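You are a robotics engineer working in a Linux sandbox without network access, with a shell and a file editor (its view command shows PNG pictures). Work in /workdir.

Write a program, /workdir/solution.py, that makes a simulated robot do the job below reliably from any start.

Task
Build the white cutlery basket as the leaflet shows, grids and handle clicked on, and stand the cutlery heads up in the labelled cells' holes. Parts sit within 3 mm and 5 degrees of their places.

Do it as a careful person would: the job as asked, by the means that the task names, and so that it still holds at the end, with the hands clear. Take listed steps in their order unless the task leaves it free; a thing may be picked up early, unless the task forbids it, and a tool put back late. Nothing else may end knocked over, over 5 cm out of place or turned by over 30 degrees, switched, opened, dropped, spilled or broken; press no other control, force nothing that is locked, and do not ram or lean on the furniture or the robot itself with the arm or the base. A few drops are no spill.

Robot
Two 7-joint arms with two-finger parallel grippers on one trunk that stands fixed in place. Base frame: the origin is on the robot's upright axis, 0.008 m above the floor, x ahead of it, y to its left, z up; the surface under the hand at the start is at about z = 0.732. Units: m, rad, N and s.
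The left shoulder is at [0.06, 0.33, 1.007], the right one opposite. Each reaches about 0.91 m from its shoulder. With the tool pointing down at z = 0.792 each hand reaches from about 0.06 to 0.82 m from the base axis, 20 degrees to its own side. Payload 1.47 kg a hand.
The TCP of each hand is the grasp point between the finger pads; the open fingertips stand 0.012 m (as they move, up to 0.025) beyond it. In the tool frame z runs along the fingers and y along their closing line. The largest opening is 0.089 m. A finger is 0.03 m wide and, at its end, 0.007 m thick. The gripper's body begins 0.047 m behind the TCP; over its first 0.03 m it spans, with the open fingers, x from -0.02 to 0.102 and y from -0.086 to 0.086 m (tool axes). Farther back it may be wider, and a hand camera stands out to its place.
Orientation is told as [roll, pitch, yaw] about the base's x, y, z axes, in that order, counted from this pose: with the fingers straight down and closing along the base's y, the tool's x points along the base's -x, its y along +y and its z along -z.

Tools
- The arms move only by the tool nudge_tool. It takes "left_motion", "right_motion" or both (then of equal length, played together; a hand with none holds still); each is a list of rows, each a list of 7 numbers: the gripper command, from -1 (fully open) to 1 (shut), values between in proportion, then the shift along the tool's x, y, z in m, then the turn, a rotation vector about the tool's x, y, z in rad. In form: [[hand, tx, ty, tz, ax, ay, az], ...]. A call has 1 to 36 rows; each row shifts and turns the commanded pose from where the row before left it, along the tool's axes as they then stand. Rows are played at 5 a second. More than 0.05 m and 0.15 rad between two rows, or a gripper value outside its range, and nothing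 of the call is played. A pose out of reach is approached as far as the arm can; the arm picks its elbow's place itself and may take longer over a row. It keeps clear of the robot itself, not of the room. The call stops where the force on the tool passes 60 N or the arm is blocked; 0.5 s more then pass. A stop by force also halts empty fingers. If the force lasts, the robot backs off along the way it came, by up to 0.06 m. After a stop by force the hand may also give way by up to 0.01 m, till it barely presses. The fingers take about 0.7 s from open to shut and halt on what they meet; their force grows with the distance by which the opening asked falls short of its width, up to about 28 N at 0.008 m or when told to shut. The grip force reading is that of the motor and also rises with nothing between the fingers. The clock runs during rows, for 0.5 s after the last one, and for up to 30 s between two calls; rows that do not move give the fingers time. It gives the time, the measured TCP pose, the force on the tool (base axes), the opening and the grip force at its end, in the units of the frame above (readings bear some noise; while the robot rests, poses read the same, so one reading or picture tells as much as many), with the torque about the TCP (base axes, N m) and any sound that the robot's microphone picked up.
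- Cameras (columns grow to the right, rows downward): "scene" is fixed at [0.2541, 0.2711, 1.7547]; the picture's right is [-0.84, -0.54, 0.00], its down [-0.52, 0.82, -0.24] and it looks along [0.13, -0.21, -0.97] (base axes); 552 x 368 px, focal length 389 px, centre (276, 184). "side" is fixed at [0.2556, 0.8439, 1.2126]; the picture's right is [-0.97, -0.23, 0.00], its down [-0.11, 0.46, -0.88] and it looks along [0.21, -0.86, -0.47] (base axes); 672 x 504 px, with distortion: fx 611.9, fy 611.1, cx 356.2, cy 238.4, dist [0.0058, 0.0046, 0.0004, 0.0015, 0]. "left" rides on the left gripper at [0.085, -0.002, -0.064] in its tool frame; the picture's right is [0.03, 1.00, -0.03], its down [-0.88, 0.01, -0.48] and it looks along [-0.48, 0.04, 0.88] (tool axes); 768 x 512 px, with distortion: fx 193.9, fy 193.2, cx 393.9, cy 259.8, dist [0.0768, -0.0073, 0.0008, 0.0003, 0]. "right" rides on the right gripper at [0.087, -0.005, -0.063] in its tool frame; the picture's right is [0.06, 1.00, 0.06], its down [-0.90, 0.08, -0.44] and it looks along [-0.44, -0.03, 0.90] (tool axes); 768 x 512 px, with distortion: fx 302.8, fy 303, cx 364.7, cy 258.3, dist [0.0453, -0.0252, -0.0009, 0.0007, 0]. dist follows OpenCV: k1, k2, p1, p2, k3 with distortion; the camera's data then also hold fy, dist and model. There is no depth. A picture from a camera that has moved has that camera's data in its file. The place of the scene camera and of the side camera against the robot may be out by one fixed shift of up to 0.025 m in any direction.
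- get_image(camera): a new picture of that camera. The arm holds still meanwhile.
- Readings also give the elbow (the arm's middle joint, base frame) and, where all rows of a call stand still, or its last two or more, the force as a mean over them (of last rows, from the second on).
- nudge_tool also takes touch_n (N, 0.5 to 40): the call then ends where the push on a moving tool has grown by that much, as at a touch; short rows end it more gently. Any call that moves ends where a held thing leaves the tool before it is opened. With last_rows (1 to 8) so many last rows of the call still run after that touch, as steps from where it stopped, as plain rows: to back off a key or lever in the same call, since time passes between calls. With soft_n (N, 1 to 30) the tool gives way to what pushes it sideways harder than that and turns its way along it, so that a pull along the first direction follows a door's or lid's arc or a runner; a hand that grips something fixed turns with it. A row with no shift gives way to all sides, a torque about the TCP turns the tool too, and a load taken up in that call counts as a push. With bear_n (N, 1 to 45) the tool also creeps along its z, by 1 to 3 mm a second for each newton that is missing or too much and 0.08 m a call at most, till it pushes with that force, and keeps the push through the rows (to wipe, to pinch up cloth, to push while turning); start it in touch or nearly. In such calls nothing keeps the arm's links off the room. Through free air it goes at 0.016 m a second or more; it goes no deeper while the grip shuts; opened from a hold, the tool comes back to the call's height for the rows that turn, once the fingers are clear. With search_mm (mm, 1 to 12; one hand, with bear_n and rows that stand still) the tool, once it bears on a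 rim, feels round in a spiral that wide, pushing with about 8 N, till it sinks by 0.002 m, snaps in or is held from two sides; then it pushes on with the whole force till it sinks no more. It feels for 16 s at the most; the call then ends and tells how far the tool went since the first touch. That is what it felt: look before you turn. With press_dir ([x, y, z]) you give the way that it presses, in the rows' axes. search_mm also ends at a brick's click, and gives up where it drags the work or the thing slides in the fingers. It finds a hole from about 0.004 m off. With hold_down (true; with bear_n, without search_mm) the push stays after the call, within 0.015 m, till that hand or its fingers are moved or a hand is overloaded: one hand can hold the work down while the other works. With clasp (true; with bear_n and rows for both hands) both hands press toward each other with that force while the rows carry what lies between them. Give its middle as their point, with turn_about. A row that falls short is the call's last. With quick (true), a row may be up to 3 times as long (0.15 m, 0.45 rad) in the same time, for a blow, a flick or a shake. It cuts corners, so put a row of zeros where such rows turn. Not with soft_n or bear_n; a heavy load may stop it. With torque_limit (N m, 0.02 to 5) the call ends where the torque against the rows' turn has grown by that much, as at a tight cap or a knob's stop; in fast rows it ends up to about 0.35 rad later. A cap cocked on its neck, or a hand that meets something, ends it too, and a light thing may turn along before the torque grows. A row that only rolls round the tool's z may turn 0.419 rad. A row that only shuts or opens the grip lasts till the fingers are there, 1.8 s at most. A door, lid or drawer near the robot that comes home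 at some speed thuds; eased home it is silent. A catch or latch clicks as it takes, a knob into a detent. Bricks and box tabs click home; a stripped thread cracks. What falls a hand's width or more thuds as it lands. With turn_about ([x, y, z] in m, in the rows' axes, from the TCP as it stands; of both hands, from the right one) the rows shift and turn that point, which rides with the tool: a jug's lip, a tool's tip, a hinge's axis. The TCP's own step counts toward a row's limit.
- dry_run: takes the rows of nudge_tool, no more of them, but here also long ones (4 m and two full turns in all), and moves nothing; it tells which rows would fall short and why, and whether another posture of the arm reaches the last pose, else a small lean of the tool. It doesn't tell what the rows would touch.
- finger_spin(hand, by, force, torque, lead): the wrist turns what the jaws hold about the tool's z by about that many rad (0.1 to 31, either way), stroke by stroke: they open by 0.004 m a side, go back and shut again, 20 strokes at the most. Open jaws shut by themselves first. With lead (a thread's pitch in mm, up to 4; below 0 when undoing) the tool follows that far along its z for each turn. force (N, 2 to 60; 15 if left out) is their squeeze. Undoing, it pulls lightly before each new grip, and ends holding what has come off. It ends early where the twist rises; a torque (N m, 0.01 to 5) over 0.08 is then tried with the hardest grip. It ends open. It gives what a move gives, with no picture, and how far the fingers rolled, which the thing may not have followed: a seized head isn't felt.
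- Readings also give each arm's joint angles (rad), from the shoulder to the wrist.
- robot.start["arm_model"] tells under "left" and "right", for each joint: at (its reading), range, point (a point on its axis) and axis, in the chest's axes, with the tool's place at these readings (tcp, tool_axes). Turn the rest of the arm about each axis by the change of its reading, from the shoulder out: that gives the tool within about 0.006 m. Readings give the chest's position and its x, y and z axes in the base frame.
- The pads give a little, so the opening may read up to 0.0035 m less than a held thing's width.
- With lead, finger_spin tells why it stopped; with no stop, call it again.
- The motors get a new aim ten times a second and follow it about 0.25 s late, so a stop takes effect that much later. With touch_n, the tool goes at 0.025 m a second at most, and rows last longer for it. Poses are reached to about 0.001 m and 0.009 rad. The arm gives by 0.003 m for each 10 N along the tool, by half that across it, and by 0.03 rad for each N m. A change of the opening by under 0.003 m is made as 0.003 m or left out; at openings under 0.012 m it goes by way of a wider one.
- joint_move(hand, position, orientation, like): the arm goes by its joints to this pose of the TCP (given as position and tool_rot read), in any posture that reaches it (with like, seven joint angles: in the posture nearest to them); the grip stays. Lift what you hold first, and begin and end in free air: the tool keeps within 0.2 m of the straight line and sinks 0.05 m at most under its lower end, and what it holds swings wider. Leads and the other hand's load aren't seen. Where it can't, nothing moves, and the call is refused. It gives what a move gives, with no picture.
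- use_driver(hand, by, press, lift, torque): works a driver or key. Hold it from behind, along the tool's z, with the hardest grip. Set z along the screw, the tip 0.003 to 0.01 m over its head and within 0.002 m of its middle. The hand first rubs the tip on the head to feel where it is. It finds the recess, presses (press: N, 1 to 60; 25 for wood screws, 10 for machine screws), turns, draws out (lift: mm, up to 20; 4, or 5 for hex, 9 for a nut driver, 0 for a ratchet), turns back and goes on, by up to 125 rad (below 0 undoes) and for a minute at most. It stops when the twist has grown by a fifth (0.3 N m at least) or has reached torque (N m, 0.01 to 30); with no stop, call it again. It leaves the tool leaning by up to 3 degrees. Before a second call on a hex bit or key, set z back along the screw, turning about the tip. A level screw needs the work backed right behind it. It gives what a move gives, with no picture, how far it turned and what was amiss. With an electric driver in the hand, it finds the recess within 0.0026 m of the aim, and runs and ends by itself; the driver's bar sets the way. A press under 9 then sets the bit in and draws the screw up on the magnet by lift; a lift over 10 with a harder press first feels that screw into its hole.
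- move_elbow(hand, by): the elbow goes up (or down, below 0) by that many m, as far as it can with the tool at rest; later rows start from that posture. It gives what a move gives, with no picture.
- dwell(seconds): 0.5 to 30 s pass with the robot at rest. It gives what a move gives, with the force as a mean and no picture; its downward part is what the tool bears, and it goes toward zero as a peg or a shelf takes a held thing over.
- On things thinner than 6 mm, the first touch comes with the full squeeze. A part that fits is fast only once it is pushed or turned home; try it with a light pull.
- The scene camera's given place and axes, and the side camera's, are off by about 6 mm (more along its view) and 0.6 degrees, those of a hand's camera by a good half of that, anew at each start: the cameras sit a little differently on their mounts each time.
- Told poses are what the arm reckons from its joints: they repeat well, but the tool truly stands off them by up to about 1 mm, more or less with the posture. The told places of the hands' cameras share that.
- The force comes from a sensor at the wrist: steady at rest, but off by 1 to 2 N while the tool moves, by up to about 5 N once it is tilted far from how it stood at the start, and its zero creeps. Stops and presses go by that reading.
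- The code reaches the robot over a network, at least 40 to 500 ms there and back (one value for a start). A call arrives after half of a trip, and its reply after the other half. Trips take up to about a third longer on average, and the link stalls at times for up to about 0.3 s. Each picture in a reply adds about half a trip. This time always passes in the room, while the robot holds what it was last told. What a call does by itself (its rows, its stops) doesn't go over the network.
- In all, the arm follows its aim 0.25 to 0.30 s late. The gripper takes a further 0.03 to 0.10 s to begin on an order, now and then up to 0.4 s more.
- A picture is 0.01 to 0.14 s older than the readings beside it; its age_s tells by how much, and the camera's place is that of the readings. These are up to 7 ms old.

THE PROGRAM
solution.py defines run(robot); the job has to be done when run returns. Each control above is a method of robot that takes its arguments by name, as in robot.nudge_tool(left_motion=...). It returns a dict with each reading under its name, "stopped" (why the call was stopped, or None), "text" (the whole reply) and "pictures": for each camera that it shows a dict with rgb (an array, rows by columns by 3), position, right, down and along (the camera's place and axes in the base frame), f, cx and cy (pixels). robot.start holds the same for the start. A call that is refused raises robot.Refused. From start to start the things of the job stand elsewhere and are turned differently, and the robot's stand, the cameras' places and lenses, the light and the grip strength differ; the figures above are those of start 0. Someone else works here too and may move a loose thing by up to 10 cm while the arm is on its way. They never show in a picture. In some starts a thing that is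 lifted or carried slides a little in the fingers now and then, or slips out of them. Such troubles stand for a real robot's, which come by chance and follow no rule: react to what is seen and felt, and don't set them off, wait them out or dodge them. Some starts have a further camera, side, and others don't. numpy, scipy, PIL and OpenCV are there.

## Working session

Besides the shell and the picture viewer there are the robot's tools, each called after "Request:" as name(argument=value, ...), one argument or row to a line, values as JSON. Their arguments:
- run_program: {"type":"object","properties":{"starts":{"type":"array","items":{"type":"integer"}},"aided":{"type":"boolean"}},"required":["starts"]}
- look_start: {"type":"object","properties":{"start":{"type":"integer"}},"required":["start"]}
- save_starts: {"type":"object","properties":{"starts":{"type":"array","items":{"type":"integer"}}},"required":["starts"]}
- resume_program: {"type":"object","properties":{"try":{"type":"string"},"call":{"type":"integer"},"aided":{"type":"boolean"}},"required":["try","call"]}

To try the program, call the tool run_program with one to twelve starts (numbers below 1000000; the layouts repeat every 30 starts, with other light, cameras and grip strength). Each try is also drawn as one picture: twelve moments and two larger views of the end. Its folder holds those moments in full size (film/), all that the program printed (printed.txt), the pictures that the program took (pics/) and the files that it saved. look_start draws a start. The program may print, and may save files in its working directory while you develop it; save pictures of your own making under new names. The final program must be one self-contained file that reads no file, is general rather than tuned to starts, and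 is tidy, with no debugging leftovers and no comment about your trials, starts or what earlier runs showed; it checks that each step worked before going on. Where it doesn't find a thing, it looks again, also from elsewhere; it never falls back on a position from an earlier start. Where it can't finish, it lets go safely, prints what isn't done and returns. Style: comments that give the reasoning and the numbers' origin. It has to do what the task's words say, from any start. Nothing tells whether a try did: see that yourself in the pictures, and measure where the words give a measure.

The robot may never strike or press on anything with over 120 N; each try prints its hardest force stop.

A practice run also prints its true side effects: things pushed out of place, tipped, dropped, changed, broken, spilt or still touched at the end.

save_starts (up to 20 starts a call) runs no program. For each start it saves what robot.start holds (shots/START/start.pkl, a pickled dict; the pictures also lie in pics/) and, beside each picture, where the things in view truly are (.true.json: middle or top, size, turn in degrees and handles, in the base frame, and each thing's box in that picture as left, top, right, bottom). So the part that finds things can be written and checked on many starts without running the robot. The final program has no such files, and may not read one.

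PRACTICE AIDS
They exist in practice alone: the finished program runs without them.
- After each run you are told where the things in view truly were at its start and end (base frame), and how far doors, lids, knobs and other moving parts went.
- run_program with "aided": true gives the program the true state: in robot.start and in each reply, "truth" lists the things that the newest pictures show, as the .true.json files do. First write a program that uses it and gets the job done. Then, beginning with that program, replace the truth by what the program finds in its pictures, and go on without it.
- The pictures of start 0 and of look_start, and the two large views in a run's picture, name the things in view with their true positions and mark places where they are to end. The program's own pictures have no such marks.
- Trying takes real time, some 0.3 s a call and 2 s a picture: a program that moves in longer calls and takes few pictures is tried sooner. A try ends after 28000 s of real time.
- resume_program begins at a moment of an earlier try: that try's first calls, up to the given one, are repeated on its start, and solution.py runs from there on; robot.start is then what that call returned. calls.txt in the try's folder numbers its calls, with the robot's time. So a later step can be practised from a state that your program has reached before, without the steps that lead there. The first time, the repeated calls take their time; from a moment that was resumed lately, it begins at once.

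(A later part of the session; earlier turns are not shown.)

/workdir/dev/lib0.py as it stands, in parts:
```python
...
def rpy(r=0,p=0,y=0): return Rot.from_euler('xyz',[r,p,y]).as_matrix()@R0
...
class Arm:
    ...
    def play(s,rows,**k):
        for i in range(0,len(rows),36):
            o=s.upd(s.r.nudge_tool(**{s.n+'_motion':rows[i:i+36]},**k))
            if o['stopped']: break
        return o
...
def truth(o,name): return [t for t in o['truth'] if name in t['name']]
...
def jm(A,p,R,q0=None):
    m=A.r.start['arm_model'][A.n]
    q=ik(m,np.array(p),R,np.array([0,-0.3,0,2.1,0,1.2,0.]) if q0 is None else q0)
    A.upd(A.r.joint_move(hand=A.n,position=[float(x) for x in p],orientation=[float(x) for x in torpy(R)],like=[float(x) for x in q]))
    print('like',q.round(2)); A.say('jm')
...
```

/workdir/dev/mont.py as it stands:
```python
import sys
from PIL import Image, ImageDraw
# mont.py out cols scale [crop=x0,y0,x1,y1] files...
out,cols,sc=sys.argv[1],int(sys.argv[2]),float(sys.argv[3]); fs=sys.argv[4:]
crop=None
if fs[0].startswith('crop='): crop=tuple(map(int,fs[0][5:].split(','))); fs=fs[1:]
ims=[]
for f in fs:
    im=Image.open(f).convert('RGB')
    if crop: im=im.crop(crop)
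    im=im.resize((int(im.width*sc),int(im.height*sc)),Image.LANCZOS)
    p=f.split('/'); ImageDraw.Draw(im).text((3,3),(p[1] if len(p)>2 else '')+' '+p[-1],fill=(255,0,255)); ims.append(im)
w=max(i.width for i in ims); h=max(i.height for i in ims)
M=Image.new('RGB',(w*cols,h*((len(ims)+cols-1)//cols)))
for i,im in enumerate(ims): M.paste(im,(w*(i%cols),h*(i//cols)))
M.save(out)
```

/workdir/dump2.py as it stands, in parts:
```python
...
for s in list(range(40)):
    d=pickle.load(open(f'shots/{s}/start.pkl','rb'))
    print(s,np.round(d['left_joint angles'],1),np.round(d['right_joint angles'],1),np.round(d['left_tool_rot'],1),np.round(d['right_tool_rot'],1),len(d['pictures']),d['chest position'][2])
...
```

```bash
cd /workdir; head -16 runs/005_start0/printed.txt | cut -c1-330; python3 dev/mont.py v/a.png 3 0.8 $(ls runs/005_start0/pics/*.png | tail -n +5 | grep -v scene)
```

```text
like [ 0.   -0.43 -0.    2.11  0.    1.16 -0.  ]
left jm t 3.8 p [0.4801 0.3304 1.1198] rpy [0.0, 0.3, 3.142] F [ 0.  -0.2  0.1] gap 0.0887 q [ 0.03 -0.43 -0.02  2.12 -0.01  1.16  0.01] el [-0.02  0.33  1.3 ] None {}
like [ 0.34 -0.35  0.01  2.05 -0.11  1.17  0.38]
right jm t 8.0 p [ 0.4803 -0.1997  1.1196] rpy [-0.002, 0.302, 3.139] F [ 0.1 -0.1 -0.2] gap 0.0887 q [ 0.34 -0.35  0.01  2.05 -0.11  1.16  0.38] el [ 0.01 -0.35  1.3 ] None {}
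left still t 9.0 p [0.4801 0.3302 1.1197] rpy [0.0, 0.3, 3.14] F [-0.1 -0.2  0.2] gap 0.0887 q [ 0.03 -0.43 -0.02  2.12 -0.01  1.16  0.01] el [-0.02  0.33  1.3 ] None {}
right still t 10.1 p [ 0.4802 -0.1998  1.1197] rpy [-0.002, 0.302, 3.14] F [ 0.1 -0.2 -0.2] gap 0.0887 q [ 0.34 -0.35  0.01  2.05 -0.11  1.16  0.38] el [ 0.01 -0.35  1.3 ] None {}
right view [0.4008 0.0222 0.9565] [0.    0.3   3.107] t 13.1 p [0.4    0.0217 0.9565] rpy [0.005, 0.298, 3.112] F [ 0.   0.  -0.2] gap 0.0887 q [ 0.46 -0.04  0.42  2.18 -0.3   0.84  1.09] el [ 0.08 -0.29  1.3 ] None {}
right view [ 0.4526 -0.0129  0.9662] [ 0.     0.1   -1.876] t 16.6 p [ 0.4524 -0.0132  0.9661] rpy [0.0, 0.101, -1.881] F [-0.1 -0.2  0. ] gap 0.0887 q [ 0.39  0.06  0.27  2.    0.05  1.   -0.62] el [ 0.12 -0.29  1.3 ] None {}
right view [0.4549 0.0535 0.9662] [-0.     0.1    1.807] t 22.0 p [0.4555 0.0538 0.9657] rpy [0.0, 0.098, 1.806] F [ 0.   0.  -0.2] gap 0.0887 q [ 0.67  0.32  0.16  1.63 -0.14  1.25  2.2 ] el [ 0.16 -0.24  1.27] None {}
right view [0.3252 0.0248 0.9146] [0.    0.9   3.107] t 25.7 p [0.3242 0.0248 0.9146] rpy [0.001, 0.899, 3.106] F [ 0.2  0.  -0.1] gap 0.0887 q [ 0.91 -0.1   0.34  2.49 -1.21  0.89  2.18] el [ 0.06 -0.3   1.3 ] None {}
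right view [ 0.3023 -0.2245  0.9265] [0.    0.3   3.107] t 28.6 p [ 0.3057 -0.177   0.9216] rpy [0.007, 0.41, 3.121] F [-0.1  0.  -0.2] gap 0.0887 q [ 0.88 -0.89 -0.17  2.96 -0.57  0.85  1.11] el [-0.06 -0.48  1.23] stopped in row 8 (right hand): the arm was blocked (forearm on something outside); the commanded pose is now the m
right go [ 0.42 -0.25  1.1 ] t 30.5 p [ 0.4201 -0.2505  1.0997] rpy [0.0, 0.297, 3.142] F [ 0.   0.  -0.3] gap 0.0887 q [ 0.89 -0.69 -0.44  2.27 -0.44  1.26  0.6 ] el [-0.02 -0.46  1.26] None {'hardest press of base, trunk or arm so far': '35 N', 'stops so far': 1}
left view [0.4008 0.0222 0.9565] [0.    0.3   3.107] t 33.5 p [0.3996 0.0213 0.9564] rpy [-0.002, 0.3, 3.108] F [0.1 0.1 0.3] gap 0.0887 q [ 0.16 -0.2   0.63  2.33 -0.13  0.77  0.84] el [0.04 0.3  1.3 ] None {'hardest press of base, trunk or arm so far': '35 N', 'stops so far': 1}
left view [ 0.4526 -0.0129  0.9662] [ 0.     0.1   -1.876] t 37.0 p [ 0.4529 -0.0129  0.966 ] rpy [-0.002, 0.098, -1.88] F [-0.1  0.   0.3] gap 0.0887 q [ 0.18  0.25  0.64  1.78 -0.25  1.22  2.16] el [0.17 0.28 1.28] None {'hardest press of base, trunk or arm so far': '35 N', 'stops so far': 1}
left view [0.4549 0.0535 0.9662] [-0.     0.1    1.807] t 42.2 p [0.4547 0.0532 0.9666] rpy [0.0, 0.105, 1.812] F [0.1 0.1 0.2] gap 0.0887 q [-0.05 -0.01  0.64  2.08  0.09  1.   -0.8 ] el [0.1 0.3 1.3] None {'hardest press of base, trunk or arm so far': '35 N', 'stops so far': 1}
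left view [0.3252 0.0248 0.9146] [0.    0.9   3.107] t 46.0 p [0.3255 0.0257 0.9142] rpy [-0.009, 0.901, 3.093] F [0.2 0.  0.3] gap 0.0887 q [-0.13 -1.09  1.5   2.77  0.71  0.32  0.73] el [-0.19  0.24  1.14] None {'hardest press of base, trunk or arm so far': '35 N', 'stops so far': 1}
```

View /workdir/v/a.png

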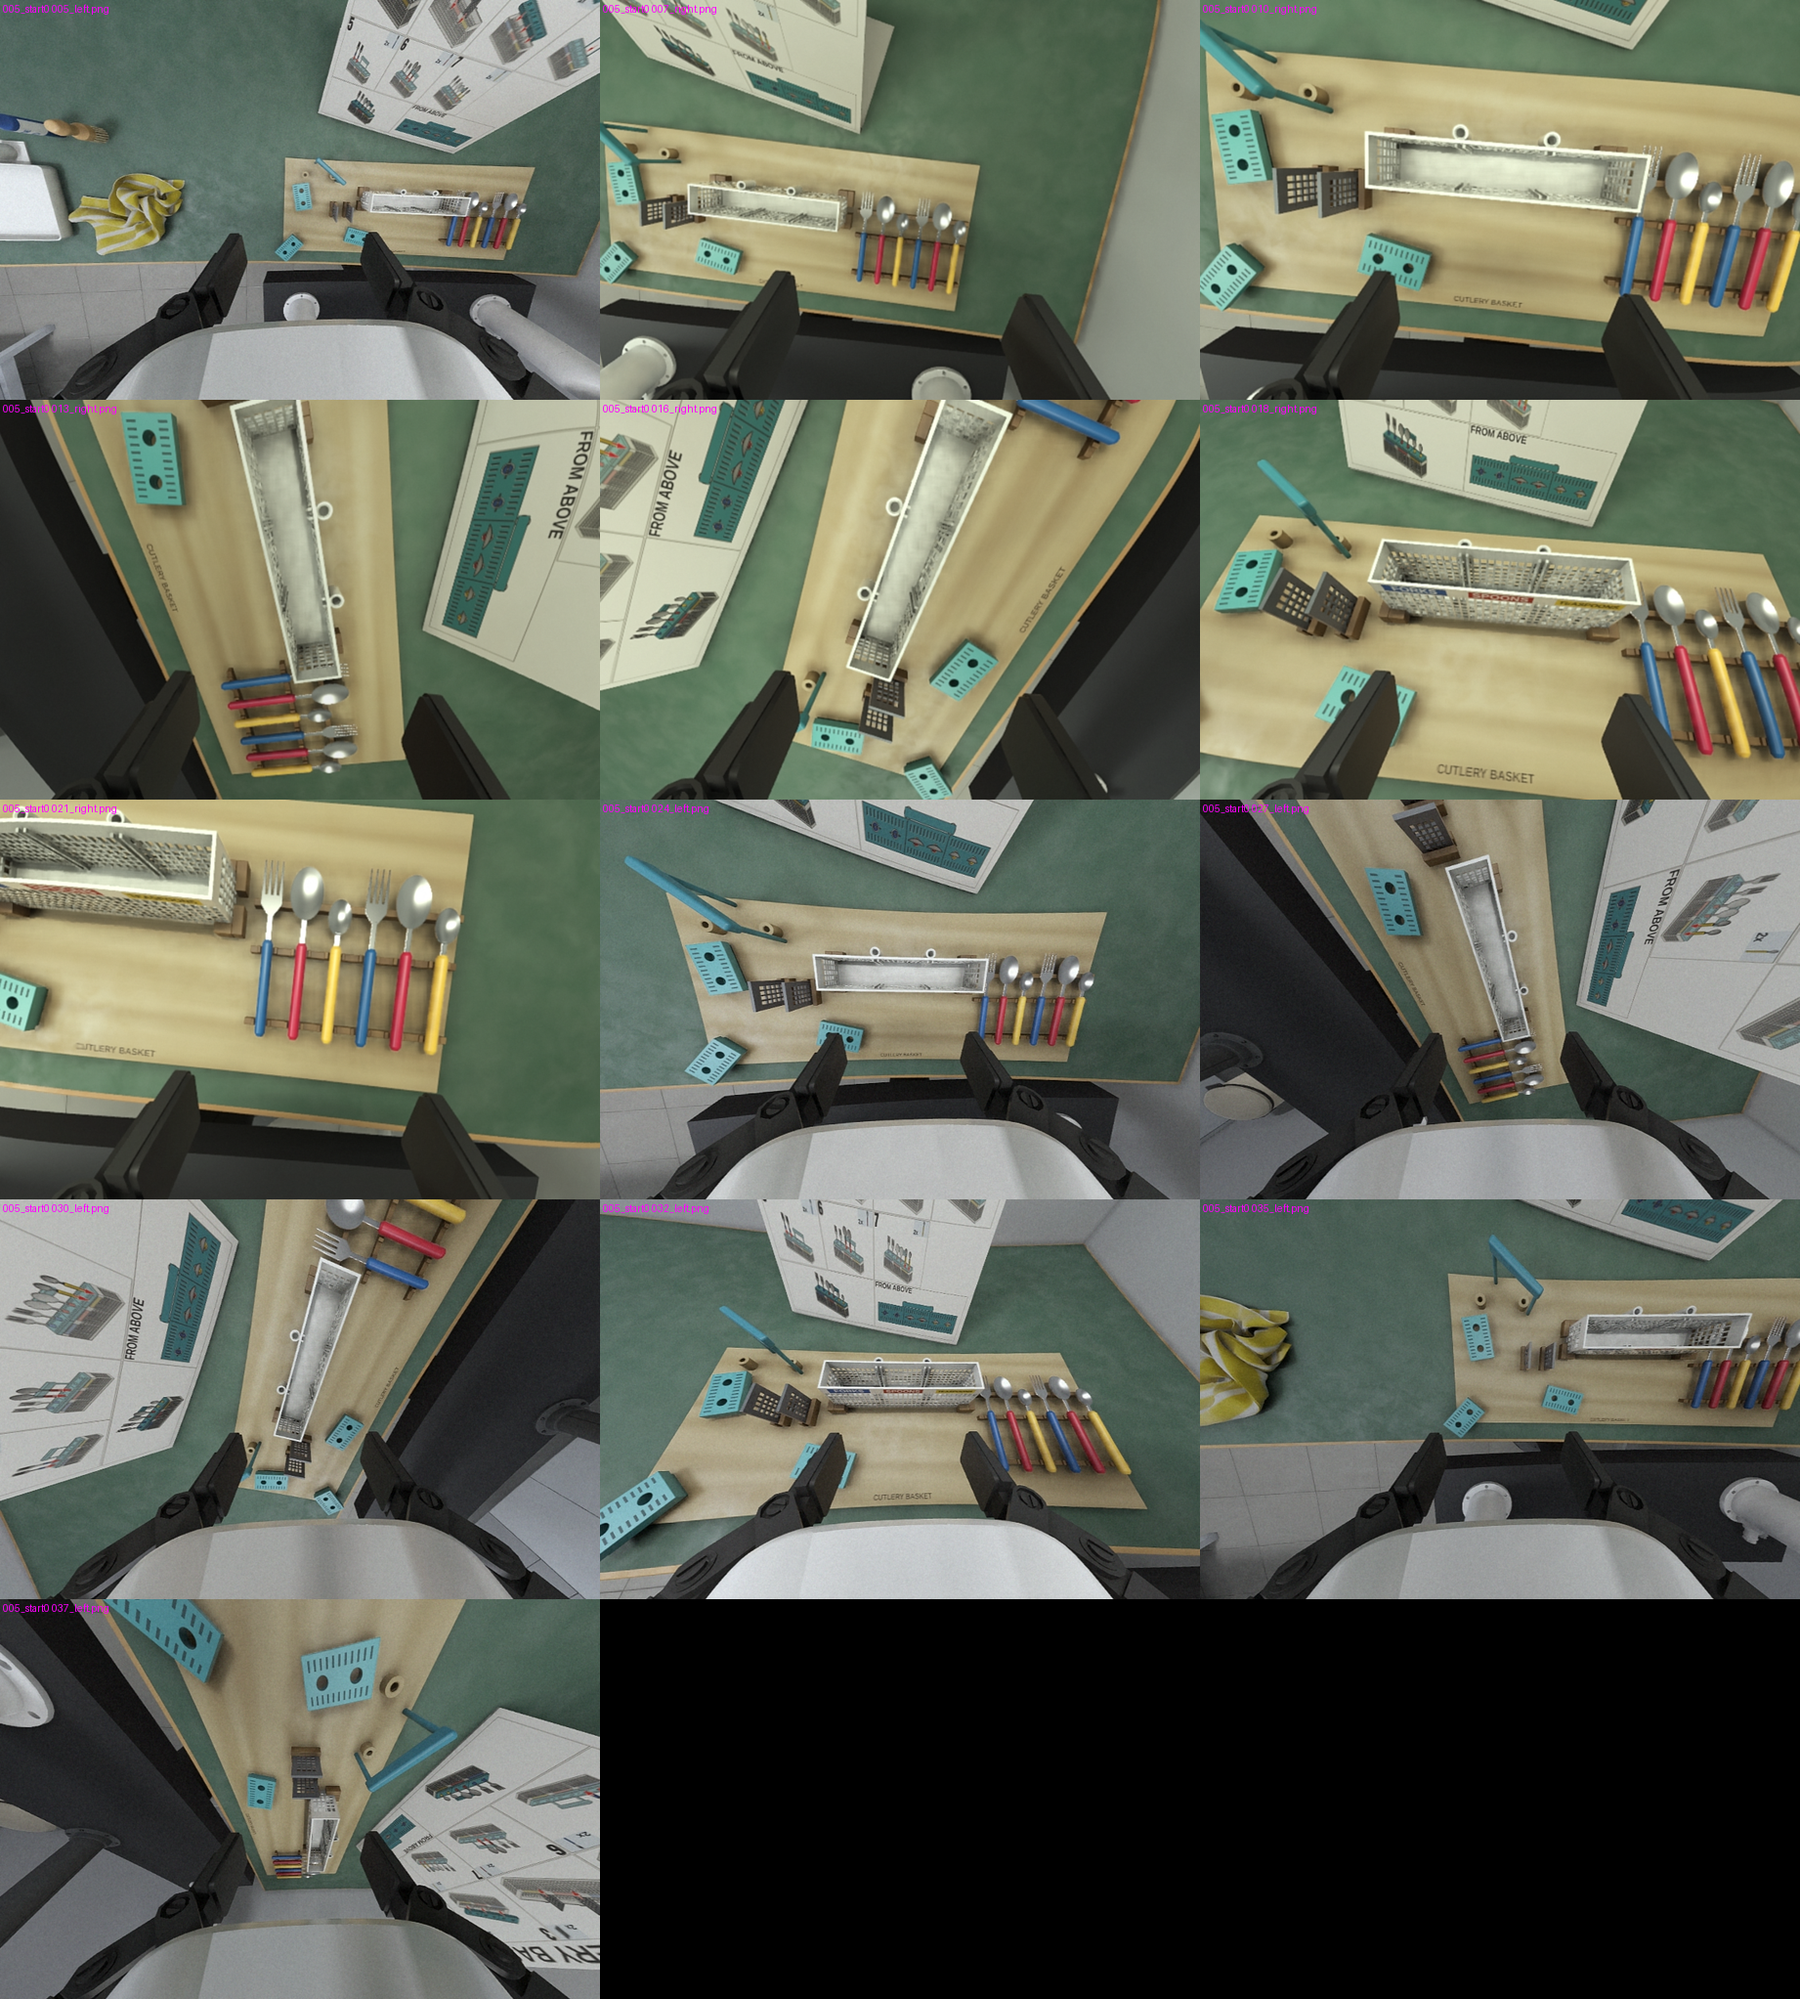

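```bash
cd /workdir; cat > dev/e3.py <<'E'
def tool(yaw,lean=0.):
    return rpy(0,0,np.pi+yaw)@Rot.from_rotvec([0,lean,0]).as_matrix()
def run(robot):
    L=Arm(robot,'left')
    p=np.array([0.48,0.13,0.95]); R=tool(0,0)
    jm(L,p,R)
    def step(d,r=(0,0,0),n=1,still=0,**k):
        nonlocal p,R
        rows=[[L.g,*[float(x) for x in R.T@np.array(d)/1000],*r]]*n+[[L.g,0,0,0,0,0,0]]*still
        L.play(rows,**k); p=p+n*np.array(d)/1000; R=R@Rot.from_rotvec(np.array(r)*n).as_matrix()
        print(d,r,n,k,'pos',(L.p*1000).round(1),'err',((L.p-p)*1000).round(1),(Rot.from_matrix(L.R@R.T).as_rotvec()*1000).round(0))
    for i in range(2): step([0,0,0])
    for i in range(12): step([0.2,0,0])
    for i in range(8): step([0,0.4,0])
    for i in range(6): step([0,0,-1])
    for i in range(4): step([0,0,5]); step([0,0,-5])
    for i in range(3): step([0,0,5],touch_n=3); step([0,0,-5],touch_n=3)
    for i in range(3): step([0,0,20],n=2,still=3); step([0,0,-20],n=2,still=3)
    for i in range(8): step([0,0,0],r=(0.002,0,0))
    for i in range(6): step([0.3,0,-1],touch_n=3)
E
cat dev/lib0.py dev/e3.py > solution.py
```

```text
(no output)
```

Request:
run_program(
  starts=[9],
  aided=true,
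)

```text
start 9: the program ran to its end; ended at 62 s after 63 calls; force stops 0; side effects: none; picture: runs/006_start9/film.png
truly, at the start (base frame, m): grey divider middle [0.648, 0.264, 0.794], turned -64.0 degrees; grey divider middle [0.663, 0.242, 0.794], turned -79.0 degrees; blue fork middle [0.718, -0.106, 0.772], turned -79.0 degrees; blue fork middle [0.74, -0.217, 0.772], turned -79.0 degrees; red spoon middle [0.745, -0.254, 0.772], turned -79.0 degrees; red spoon middle [0.724, -0.144, 0.772], turned -79.0 degrees; yellow teaspoon middle [0.716, -0.184, 0.772], turned -79.0 degrees; yellow teaspoon middle [0.73, -0.296, 0.772], turned -79.0 degrees; teal grid middle [0.509, 0.426, 0.762], turned 167.0 degrees; teal grid middle [0.557, 0.081, 0.763], turned 107.0 degrees; teal grid middle [0.662, 0.437, 0.763], turned 152.0 degrees; teal handle middle [0.74, 0.378, 0.805], turned -120.0 degrees
truly, at the end (base frame, m): grey divider middle [0.648, 0.264, 0.794], turned -64.0 degrees; grey divider middle [0.663, 0.242, 0.794], turned -79.0 degrees; blue fork middle [0.718, -0.106, 0.772], turned -79.0 degrees; blue fork middle [0.74, -0.217, 0.772], turned -79.0 degrees; red spoon middle [0.745, -0.254, 0.772], turned -79.0 degrees; red spoon middle [0.724, -0.144, 0.772], turned -79.0 degrees; yellow teaspoon middle [0.716, -0.184, 0.772], turned -79.0 degrees; yellow teaspoon middle [0.73, -0.296, 0.772], turned -79.0 degrees; teal grid middle [0.509, 0.426, 0.762], turned 167.0 degrees; teal grid middle [0.557, 0.081, 0.763], turned 107.0 degrees; teal grid middle [0.662, 0.437, 0.763], turned 152.0 degrees; teal handle middle [0.74, 0.378, 0.805], turned -120.0 degrees; cutlery basket board middle [0.698, 0.066, 0.759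], turned -79.0 degrees; white cutlery basket middle [0.744, 0.075, 0.796], turned -79.0 degrees
0, 0) 1 {} pos [482.1 133.2 949.1] err [-0.3 -0.   0.1] [2. 2. 4.]
[0, 0, -5] (0, 0, 0) 1 {} pos [482.2 133.1 944. ] err [-0.2 -0.1  0. ] [2. 2. 4.]
[0, 0, 5] (0, 0, 0) 1 {'touch_n': 3} pos [482.3 132.9 949.1] err [-0.1 -0.3  0.1] [2. 0. 4.]
[0, 0, -5] (0, 0, 0) 1 {'touch_n': 3} pos [482.5 132.9 943.5] err [ 0.1 -0.3 -0.5] [2. 2. 4.]
[0, 0, 5] (0, 0, 0) 1 {'touch_n': 3} pos [482.  133.1 949.3] err [-0.4 -0.1  0.3] [2. 2. 4.]
[0, 0, -5] (0, 0, 0) 1 {'touch_n': 3} pos [482.2 133.  943.9] err [-0.2 -0.2 -0.1] [2. 2. 4.]
[0, 0, 5] (0, 0, 0) 1 {'touch_n': 3} pos [481.8 132.9 948.9] err [-0.6 -0.3 -0.1] [2. 2. 4.]
[0, 0, -5] (0, 0, 0) 1 {'touch_n': 3} pos [482.2 132.9 943.9] err [-0.2 -0.3 -0.1] [2. 2. 4.]
[0, 0, 20] (0, 0, 0) 2 {} pos [482.8 133.3 984.2] err [0.4 0.1 0.2] [2. 2. 4.]
[0, 0, -20] (0, 0, 0) 2 {} pos [482.1 132.9 944. ] err [-0.3 -0.3  0. ] [2. 2. 4.]
[0, 0, 20] (0, 0, 0) 2 {} pos [482.3 132.9 984.3] err [-0.1 -0.3  0.3] [2. 2. 4.]
[0, 0, -20] (0, 0, 0) 2 {} pos [482.2 133.2 944.2] err [-0.2 -0.   0.2] [2. 2. 4.]
[0, 0, 20] (0, 0, 0) 2 {} pos [482.3 132.9 983.8] err [-0.1 -0.3 -0.2] [2. 2. 4.]
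[0, 0, -20] (0, 0, 0) 2 {} pos [482.3 133.  944.1] err [-0.1 -0.2  0.1] [2. 2. 4.]
[0, 0, 0] (0.002, 0, 0) 1 {} pos [482.3 133.  944.2] err [-0.1 -0.2  0.2] [-0.  2.  4.]
[0, 0, 0] (0.002, 0, 0) 1 {} pos [482.3 133.  944.2] err [-0.1 -0.2  0.2] [-2.  2.  4.]
[0, 0, 0] (0.002, 0, 0) 1 {} pos [482.3 133.  944.2] err [-0.1 -0.2  0.2] [-4.  2.  4.]
[0, 0, 0] (0.002, 0, 0) 1 {} pos [482.3 133.  944.2] err [-0.1 -0.2  0.2] [-6.  2.  4.]
[0, 0, 0] (0.002, 0, 0) 1 {} pos [482.1 132.7 944.1] err [-0.3 -0.5  0.1] [-1. -4.  4.]
[0, 0, 0] (0.002, 0, 0) 1 {} pos [482.2 132.9 944.2] err [-0.2 -0.3  0.2] [-3. -4.  4.]
[0, 0, 0] (0.002, 0, 0) 1 {} pos [482.4 132.7 944.3] err [ 0.  -0.5  0.3] [-0.  3.  4.]
[0, 0, 0] (0.002, 0, 0) 1 {} pos [482.3 132.8 944.2] err [-0.1 -0.4  0.2] [-2.  3.  4.]
[0.3, 0, -1] (0, 0, 0) 1 {'touch_n': 3} pos [482.8 133.9 942.9] err [ 0.1  0.7 -0.1] [-2.  3.  6.]
[0.3, 0, -1] (0, 0, 0) 1 {'touch_n': 3} pos [482.6 133.6 941.9] err [-0.4  0.4 -0.1] [-2.  3.  4.]
[0.3, 0, -1] (0, 0, 0) 1 {'touch_n': 3} pos [483.8 133.  940.7] err [ 0.5 -0.2 -0.3] [-2.  3.  4.]
[0.3, 0, -1] (0, 0, 0) 1 {'touch_n': 3} pos [483.7 133.  939.9] err [ 0.1 -0.2 -0.1] [-2.  3.  4.]
[0.3, 0, -1] (0, 0, 0) 1 {'touch_n': 3} pos [483.4 133.3 938.8] err [-0.5  0.1 -0.2] [-2.  3.  4.]
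[0.3, 0, -1] (0, 0, 0) 1 {'touch_n': 3} pos [484.  134.  937.6] err [-0.2  0.8 -0.4] [-2.  3.  6.]
```

```bash
cd /workdir; head -42 $(ls -d runs/* | tail -1)/printed.txt | cut -c1-200
```

```text
like [ 0.44  0.    0.    2.09 -0.    1.05  0.44]
left jm t 3.1 p [0.4804 0.1297 0.9498] rpy [-0.002, -0.001, -3.14] F [ 0.  -0.1  0.1] gap 0.0889 q [ 0.22  0.01  0.22  2.08 -0.    1.05  0.45] el [0.11 0.31 1.3 ] None {}
[0, 0, 0] (0, 0, 0) 1 {} pos [480.3 129.8 949.7] err [ 0.3 -0.2 -0.3] [2. 1. 4.]
[0, 0, 0] (0, 0, 0) 1 {} pos [480.4 129.8 949.8] err [ 0.4 -0.2 -0.2] [2. 1. 4.]
[0.2, 0, 0] (0, 0, 0) 1 {} pos [480.4 129.8 949.8] err [ 0.2 -0.2 -0.2] [2. 1. 4.]
[0.2, 0, 0] (0, 0, 0) 1 {} pos [480.4 129.8 949.8] err [ 0.  -0.2 -0.2] [2. 1. 4.]
[0.2, 0, 0] (0, 0, 0) 1 {} pos [480.4 129.8 949.8] err [-0.2 -0.2 -0.2] [2. 1. 4.]
[0.2, 0, 0] (0, 0, 0) 1 {} pos [480.4 129.8 949.8] err [-0.4 -0.2 -0.2] [2. 1. 4.]
[0.2, 0, 0] (0, 0, 0) 1 {} pos [480.4 129.8 949.8] err [-0.6 -0.2 -0.2] [2. 1. 4.]
[0.2, 0, 0] (0, 0, 0) 1 {} pos [481.8 130.  949.7] err [ 0.6  0.  -0.3] [2. 1. 5.]
[0.2, 0, 0] (0, 0, 0) 1 {} pos [481.7 130.  949.7] err [ 0.3  0.  -0.3] [2. 2. 4.]
[0.2, 0, 0] (0, 0, 0) 1 {} pos [481.7 130.  949.7] err [ 0.1  0.  -0.3] [2. 2. 4.]
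[0.2, 0, 0] (0, 0, 0) 1 {} pos [481.7 130.  949.7] err [-0.1  0.  -0.3] [2. 2. 4.]
[0.2, 0, 0] (0, 0, 0) 1 {} pos [481.7 130.  949.7] err [-0.3  0.  -0.3] [2. 2. 4.]
[0.2, 0, 0] (0, 0, 0) 1 {} pos [481.7 130.  949.7] err [-0.5  0.  -0.3] [2. 2. 4.]
[0.2, 0, 0] (0, 0, 0) 1 {} pos [481.7 130.  949.7] err [-0.7  0.  -0.3] [2. 2. 4.]
[0, 0.4, 0] (0, 0, 0) 1 {} pos [482.3 130.9 949.9] err [-0.1  0.5 -0.1] [2. 2. 6.]
[0, 0.4, 0] (0, 0, 0) 1 {} pos [482.3 130.8 949.9] err [-0.1 -0.  -0.1] [2. 2. 4.]
[0, 0.4, 0] (0, 0, 0) 1 {} pos [482.3 130.8 949.9] err [-0.1 -0.4 -0.1] [2. 2. 4.]
[0, 0.4, 0] (0, 0, 0) 1 {} pos [483.  131.6 949.9] err [ 0.6 -0.  -0.1] [2. 2. 4.]
[0, 0.4, 0] (0, 0, 0) 1 {} pos [482.9 131.4 949.9] err [ 0.5 -0.6 -0.1] [2. 2. 4.]
[0, 0.4, 0] (0, 0, 0) 1 {} pos [482.  132.3 949.8] err [-0.4 -0.1 -0.2] [2. 2. 4.]
[0, 0.4, 0] (0, 0, 0) 1 {} pos [482.5 133.  950.1] err [0.1 0.2 0.1] [2. 2. 4.]
[0, 0.4, 0] (0, 0, 0) 1 {} pos [482.4 132.8 950. ] err [ 0.  -0.4  0. ] [2. 2. 4.]
[0, 0, -1] (0, 0, 0) 1 {} pos [482.5 132.9 948.6] err [ 0.1 -0.3 -0.4] [2. 2. 4.]
[0, 0, -1] (0, 0, 0) 1 {} pos [482.4 132.9 947.6] err [ 0.  -0.3 -0.4] [2. 2. 4.]
[0, 0, -1] (0, 0, 0) 1 {} pos [482.7 132.9 946.7] err [ 0.3 -0.3 -0.3] [2. 2. 4.]
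[0, 0, -1] (0, 0, 0) 1 {} pos [482.6 132.9 946.7] err [ 0.2 -0.3  0.7] [2. 2. 4.]
[0, 0, -1] (0, 0, 0) 1 {} pos [482.4 133.1 945.3] err [ 0.  -0.1  0.3] [2. 2. 4.]
[0, 0, -1] (0, 0, 0) 1 {} pos [482.5 133.2 943.8] err [ 0.1 -0.  -0.2] [2. 2. 4.]
[0, 0, 5] (0, 0, 0) 1 {} pos [482.3 132.9 948.9] err [-0.1 -0.3 -0.1] [2. 2. 4.]
[0, 0, -5] (0, 0, 0) 1 {} pos [482.4 133.  943.5] err [ 0.  -0.2 -0.5] [2. 2. 4.]
[0, 0, 5] (0, 0, 0) 1 {} pos [482.2 132.7 948.8] err [-0.2 -0.5 -0.2] [2. 0. 4.]
[0, 0, -5] (0, 0, 0) 1 {} pos [482.7 133.  944.1] err [ 0.3 -0.2  0.1] [2. 0. 4.]
[0, 0, 5] (0, 0, 0) 1 {} pos [482.1 133.  949.2] err [-0.3 -0.2  0.2] [2. 0. 4.]
[0, 0, -5] (0, 0, 0) 1 {} pos [482.3 133.1 943.7] err [-0.1 -0.1 -0.3] [2. 2. 4.]
[0, 0, 5] (0, 0, 0) 1 {} pos [482.1 133.2 949.1] err [-0.3 -0.   0.1] [2. 2. 4.]
[0, 0, -5] (0, 0, 0) 1 {} pos [482.2 133.1 944. ] err [-0.2 -0.1  0. ] [2. 2. 4.]
[0, 0, 5] (0, 0, 0) 1 {'touch_n': 3} pos [482.3 132.9 949.1] err [-0.1 -0.3  0.1] [2. 0. 4.]
[0, 0, -5] (0, 0, 0) 1 {'touch_n': 3} pos [482.5 132.9 943.5] err [ 0.1 -0.3 -0.5] [2. 2. 4.]
[0, 0, 5] (0, 0, 0) 1 {'touch_n': 3} pos [482.  133.1 949.3] err [-0.4 -0.1  0.3] [2. 2. 4.]
[0, 0, -5] (0, 0, 0) 1 {'touch_n': 3} pos [482.2 133.  943.9] err [-0.2 -0.2 -0.1] [2. 2. 4.]
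```

```bash
cd /workdir
cat > dev/ortho0.py <<'E'
import pickle,numpy as np,cv2
def proj(c,P):
    d=P-c['position']; z=d@c['along']; x=d@c['right']/z; y=d@c['down']/z
    k=c.get('dist',np.zeros(5)); r=x*x+y*y; g=1+k[0]*r+k[1]*r*r
    return (c['f']*x*g+c['cx']).astype('f4'),(c.get('fy',c['f'])*y*g+c['cy']).astype('f4'),(z>0)&(r<3)
T=[]
for s in [0,2,3,11,19,23,27,29,9,20,4,26]:
    d=pickle.load(open(f'shots/{s}/start.pkl','rb'))
    X,Y=np.meshgrid(np.arange(0.9,-0.3,-0.004),np.arange(0.3,-1.0,-0.004),indexing='ij')
    P=np.stack([X,Y,0*X+0.738],-1); out=np.zeros(X.shape+(3,),'u1')
    for n in ['side','right','scene']:
        c=d['pictures'][n]; u,v,ok=proj(c,P); h,w=c['rgb'].shape[:2]; ok&=(u>0)&(v>0)&(u<w-1)&(v<h*(0.6 if n=='right' else 1)-1)
        out[ok]=cv2.remap(c['rgb'],u,v,1)[ok]
    for y in (-0.4,-0.5,-0.6): out[:,int((0.3-y)/0.004)]=(255,0,0)
    out[int(0.9/0.004)]=(255,0,0); cv2.putText(out,str(s),(5,20),0,0.6,(255,255,0),2)
    T.append(out)
cv2.imwrite('v/a.png',np.vstack([np.hstack(T[i:i+4]) for i in (0,4,8)])[...,::-1])
E
python3 dev/ortho0.py
```

```text
(no output)
```

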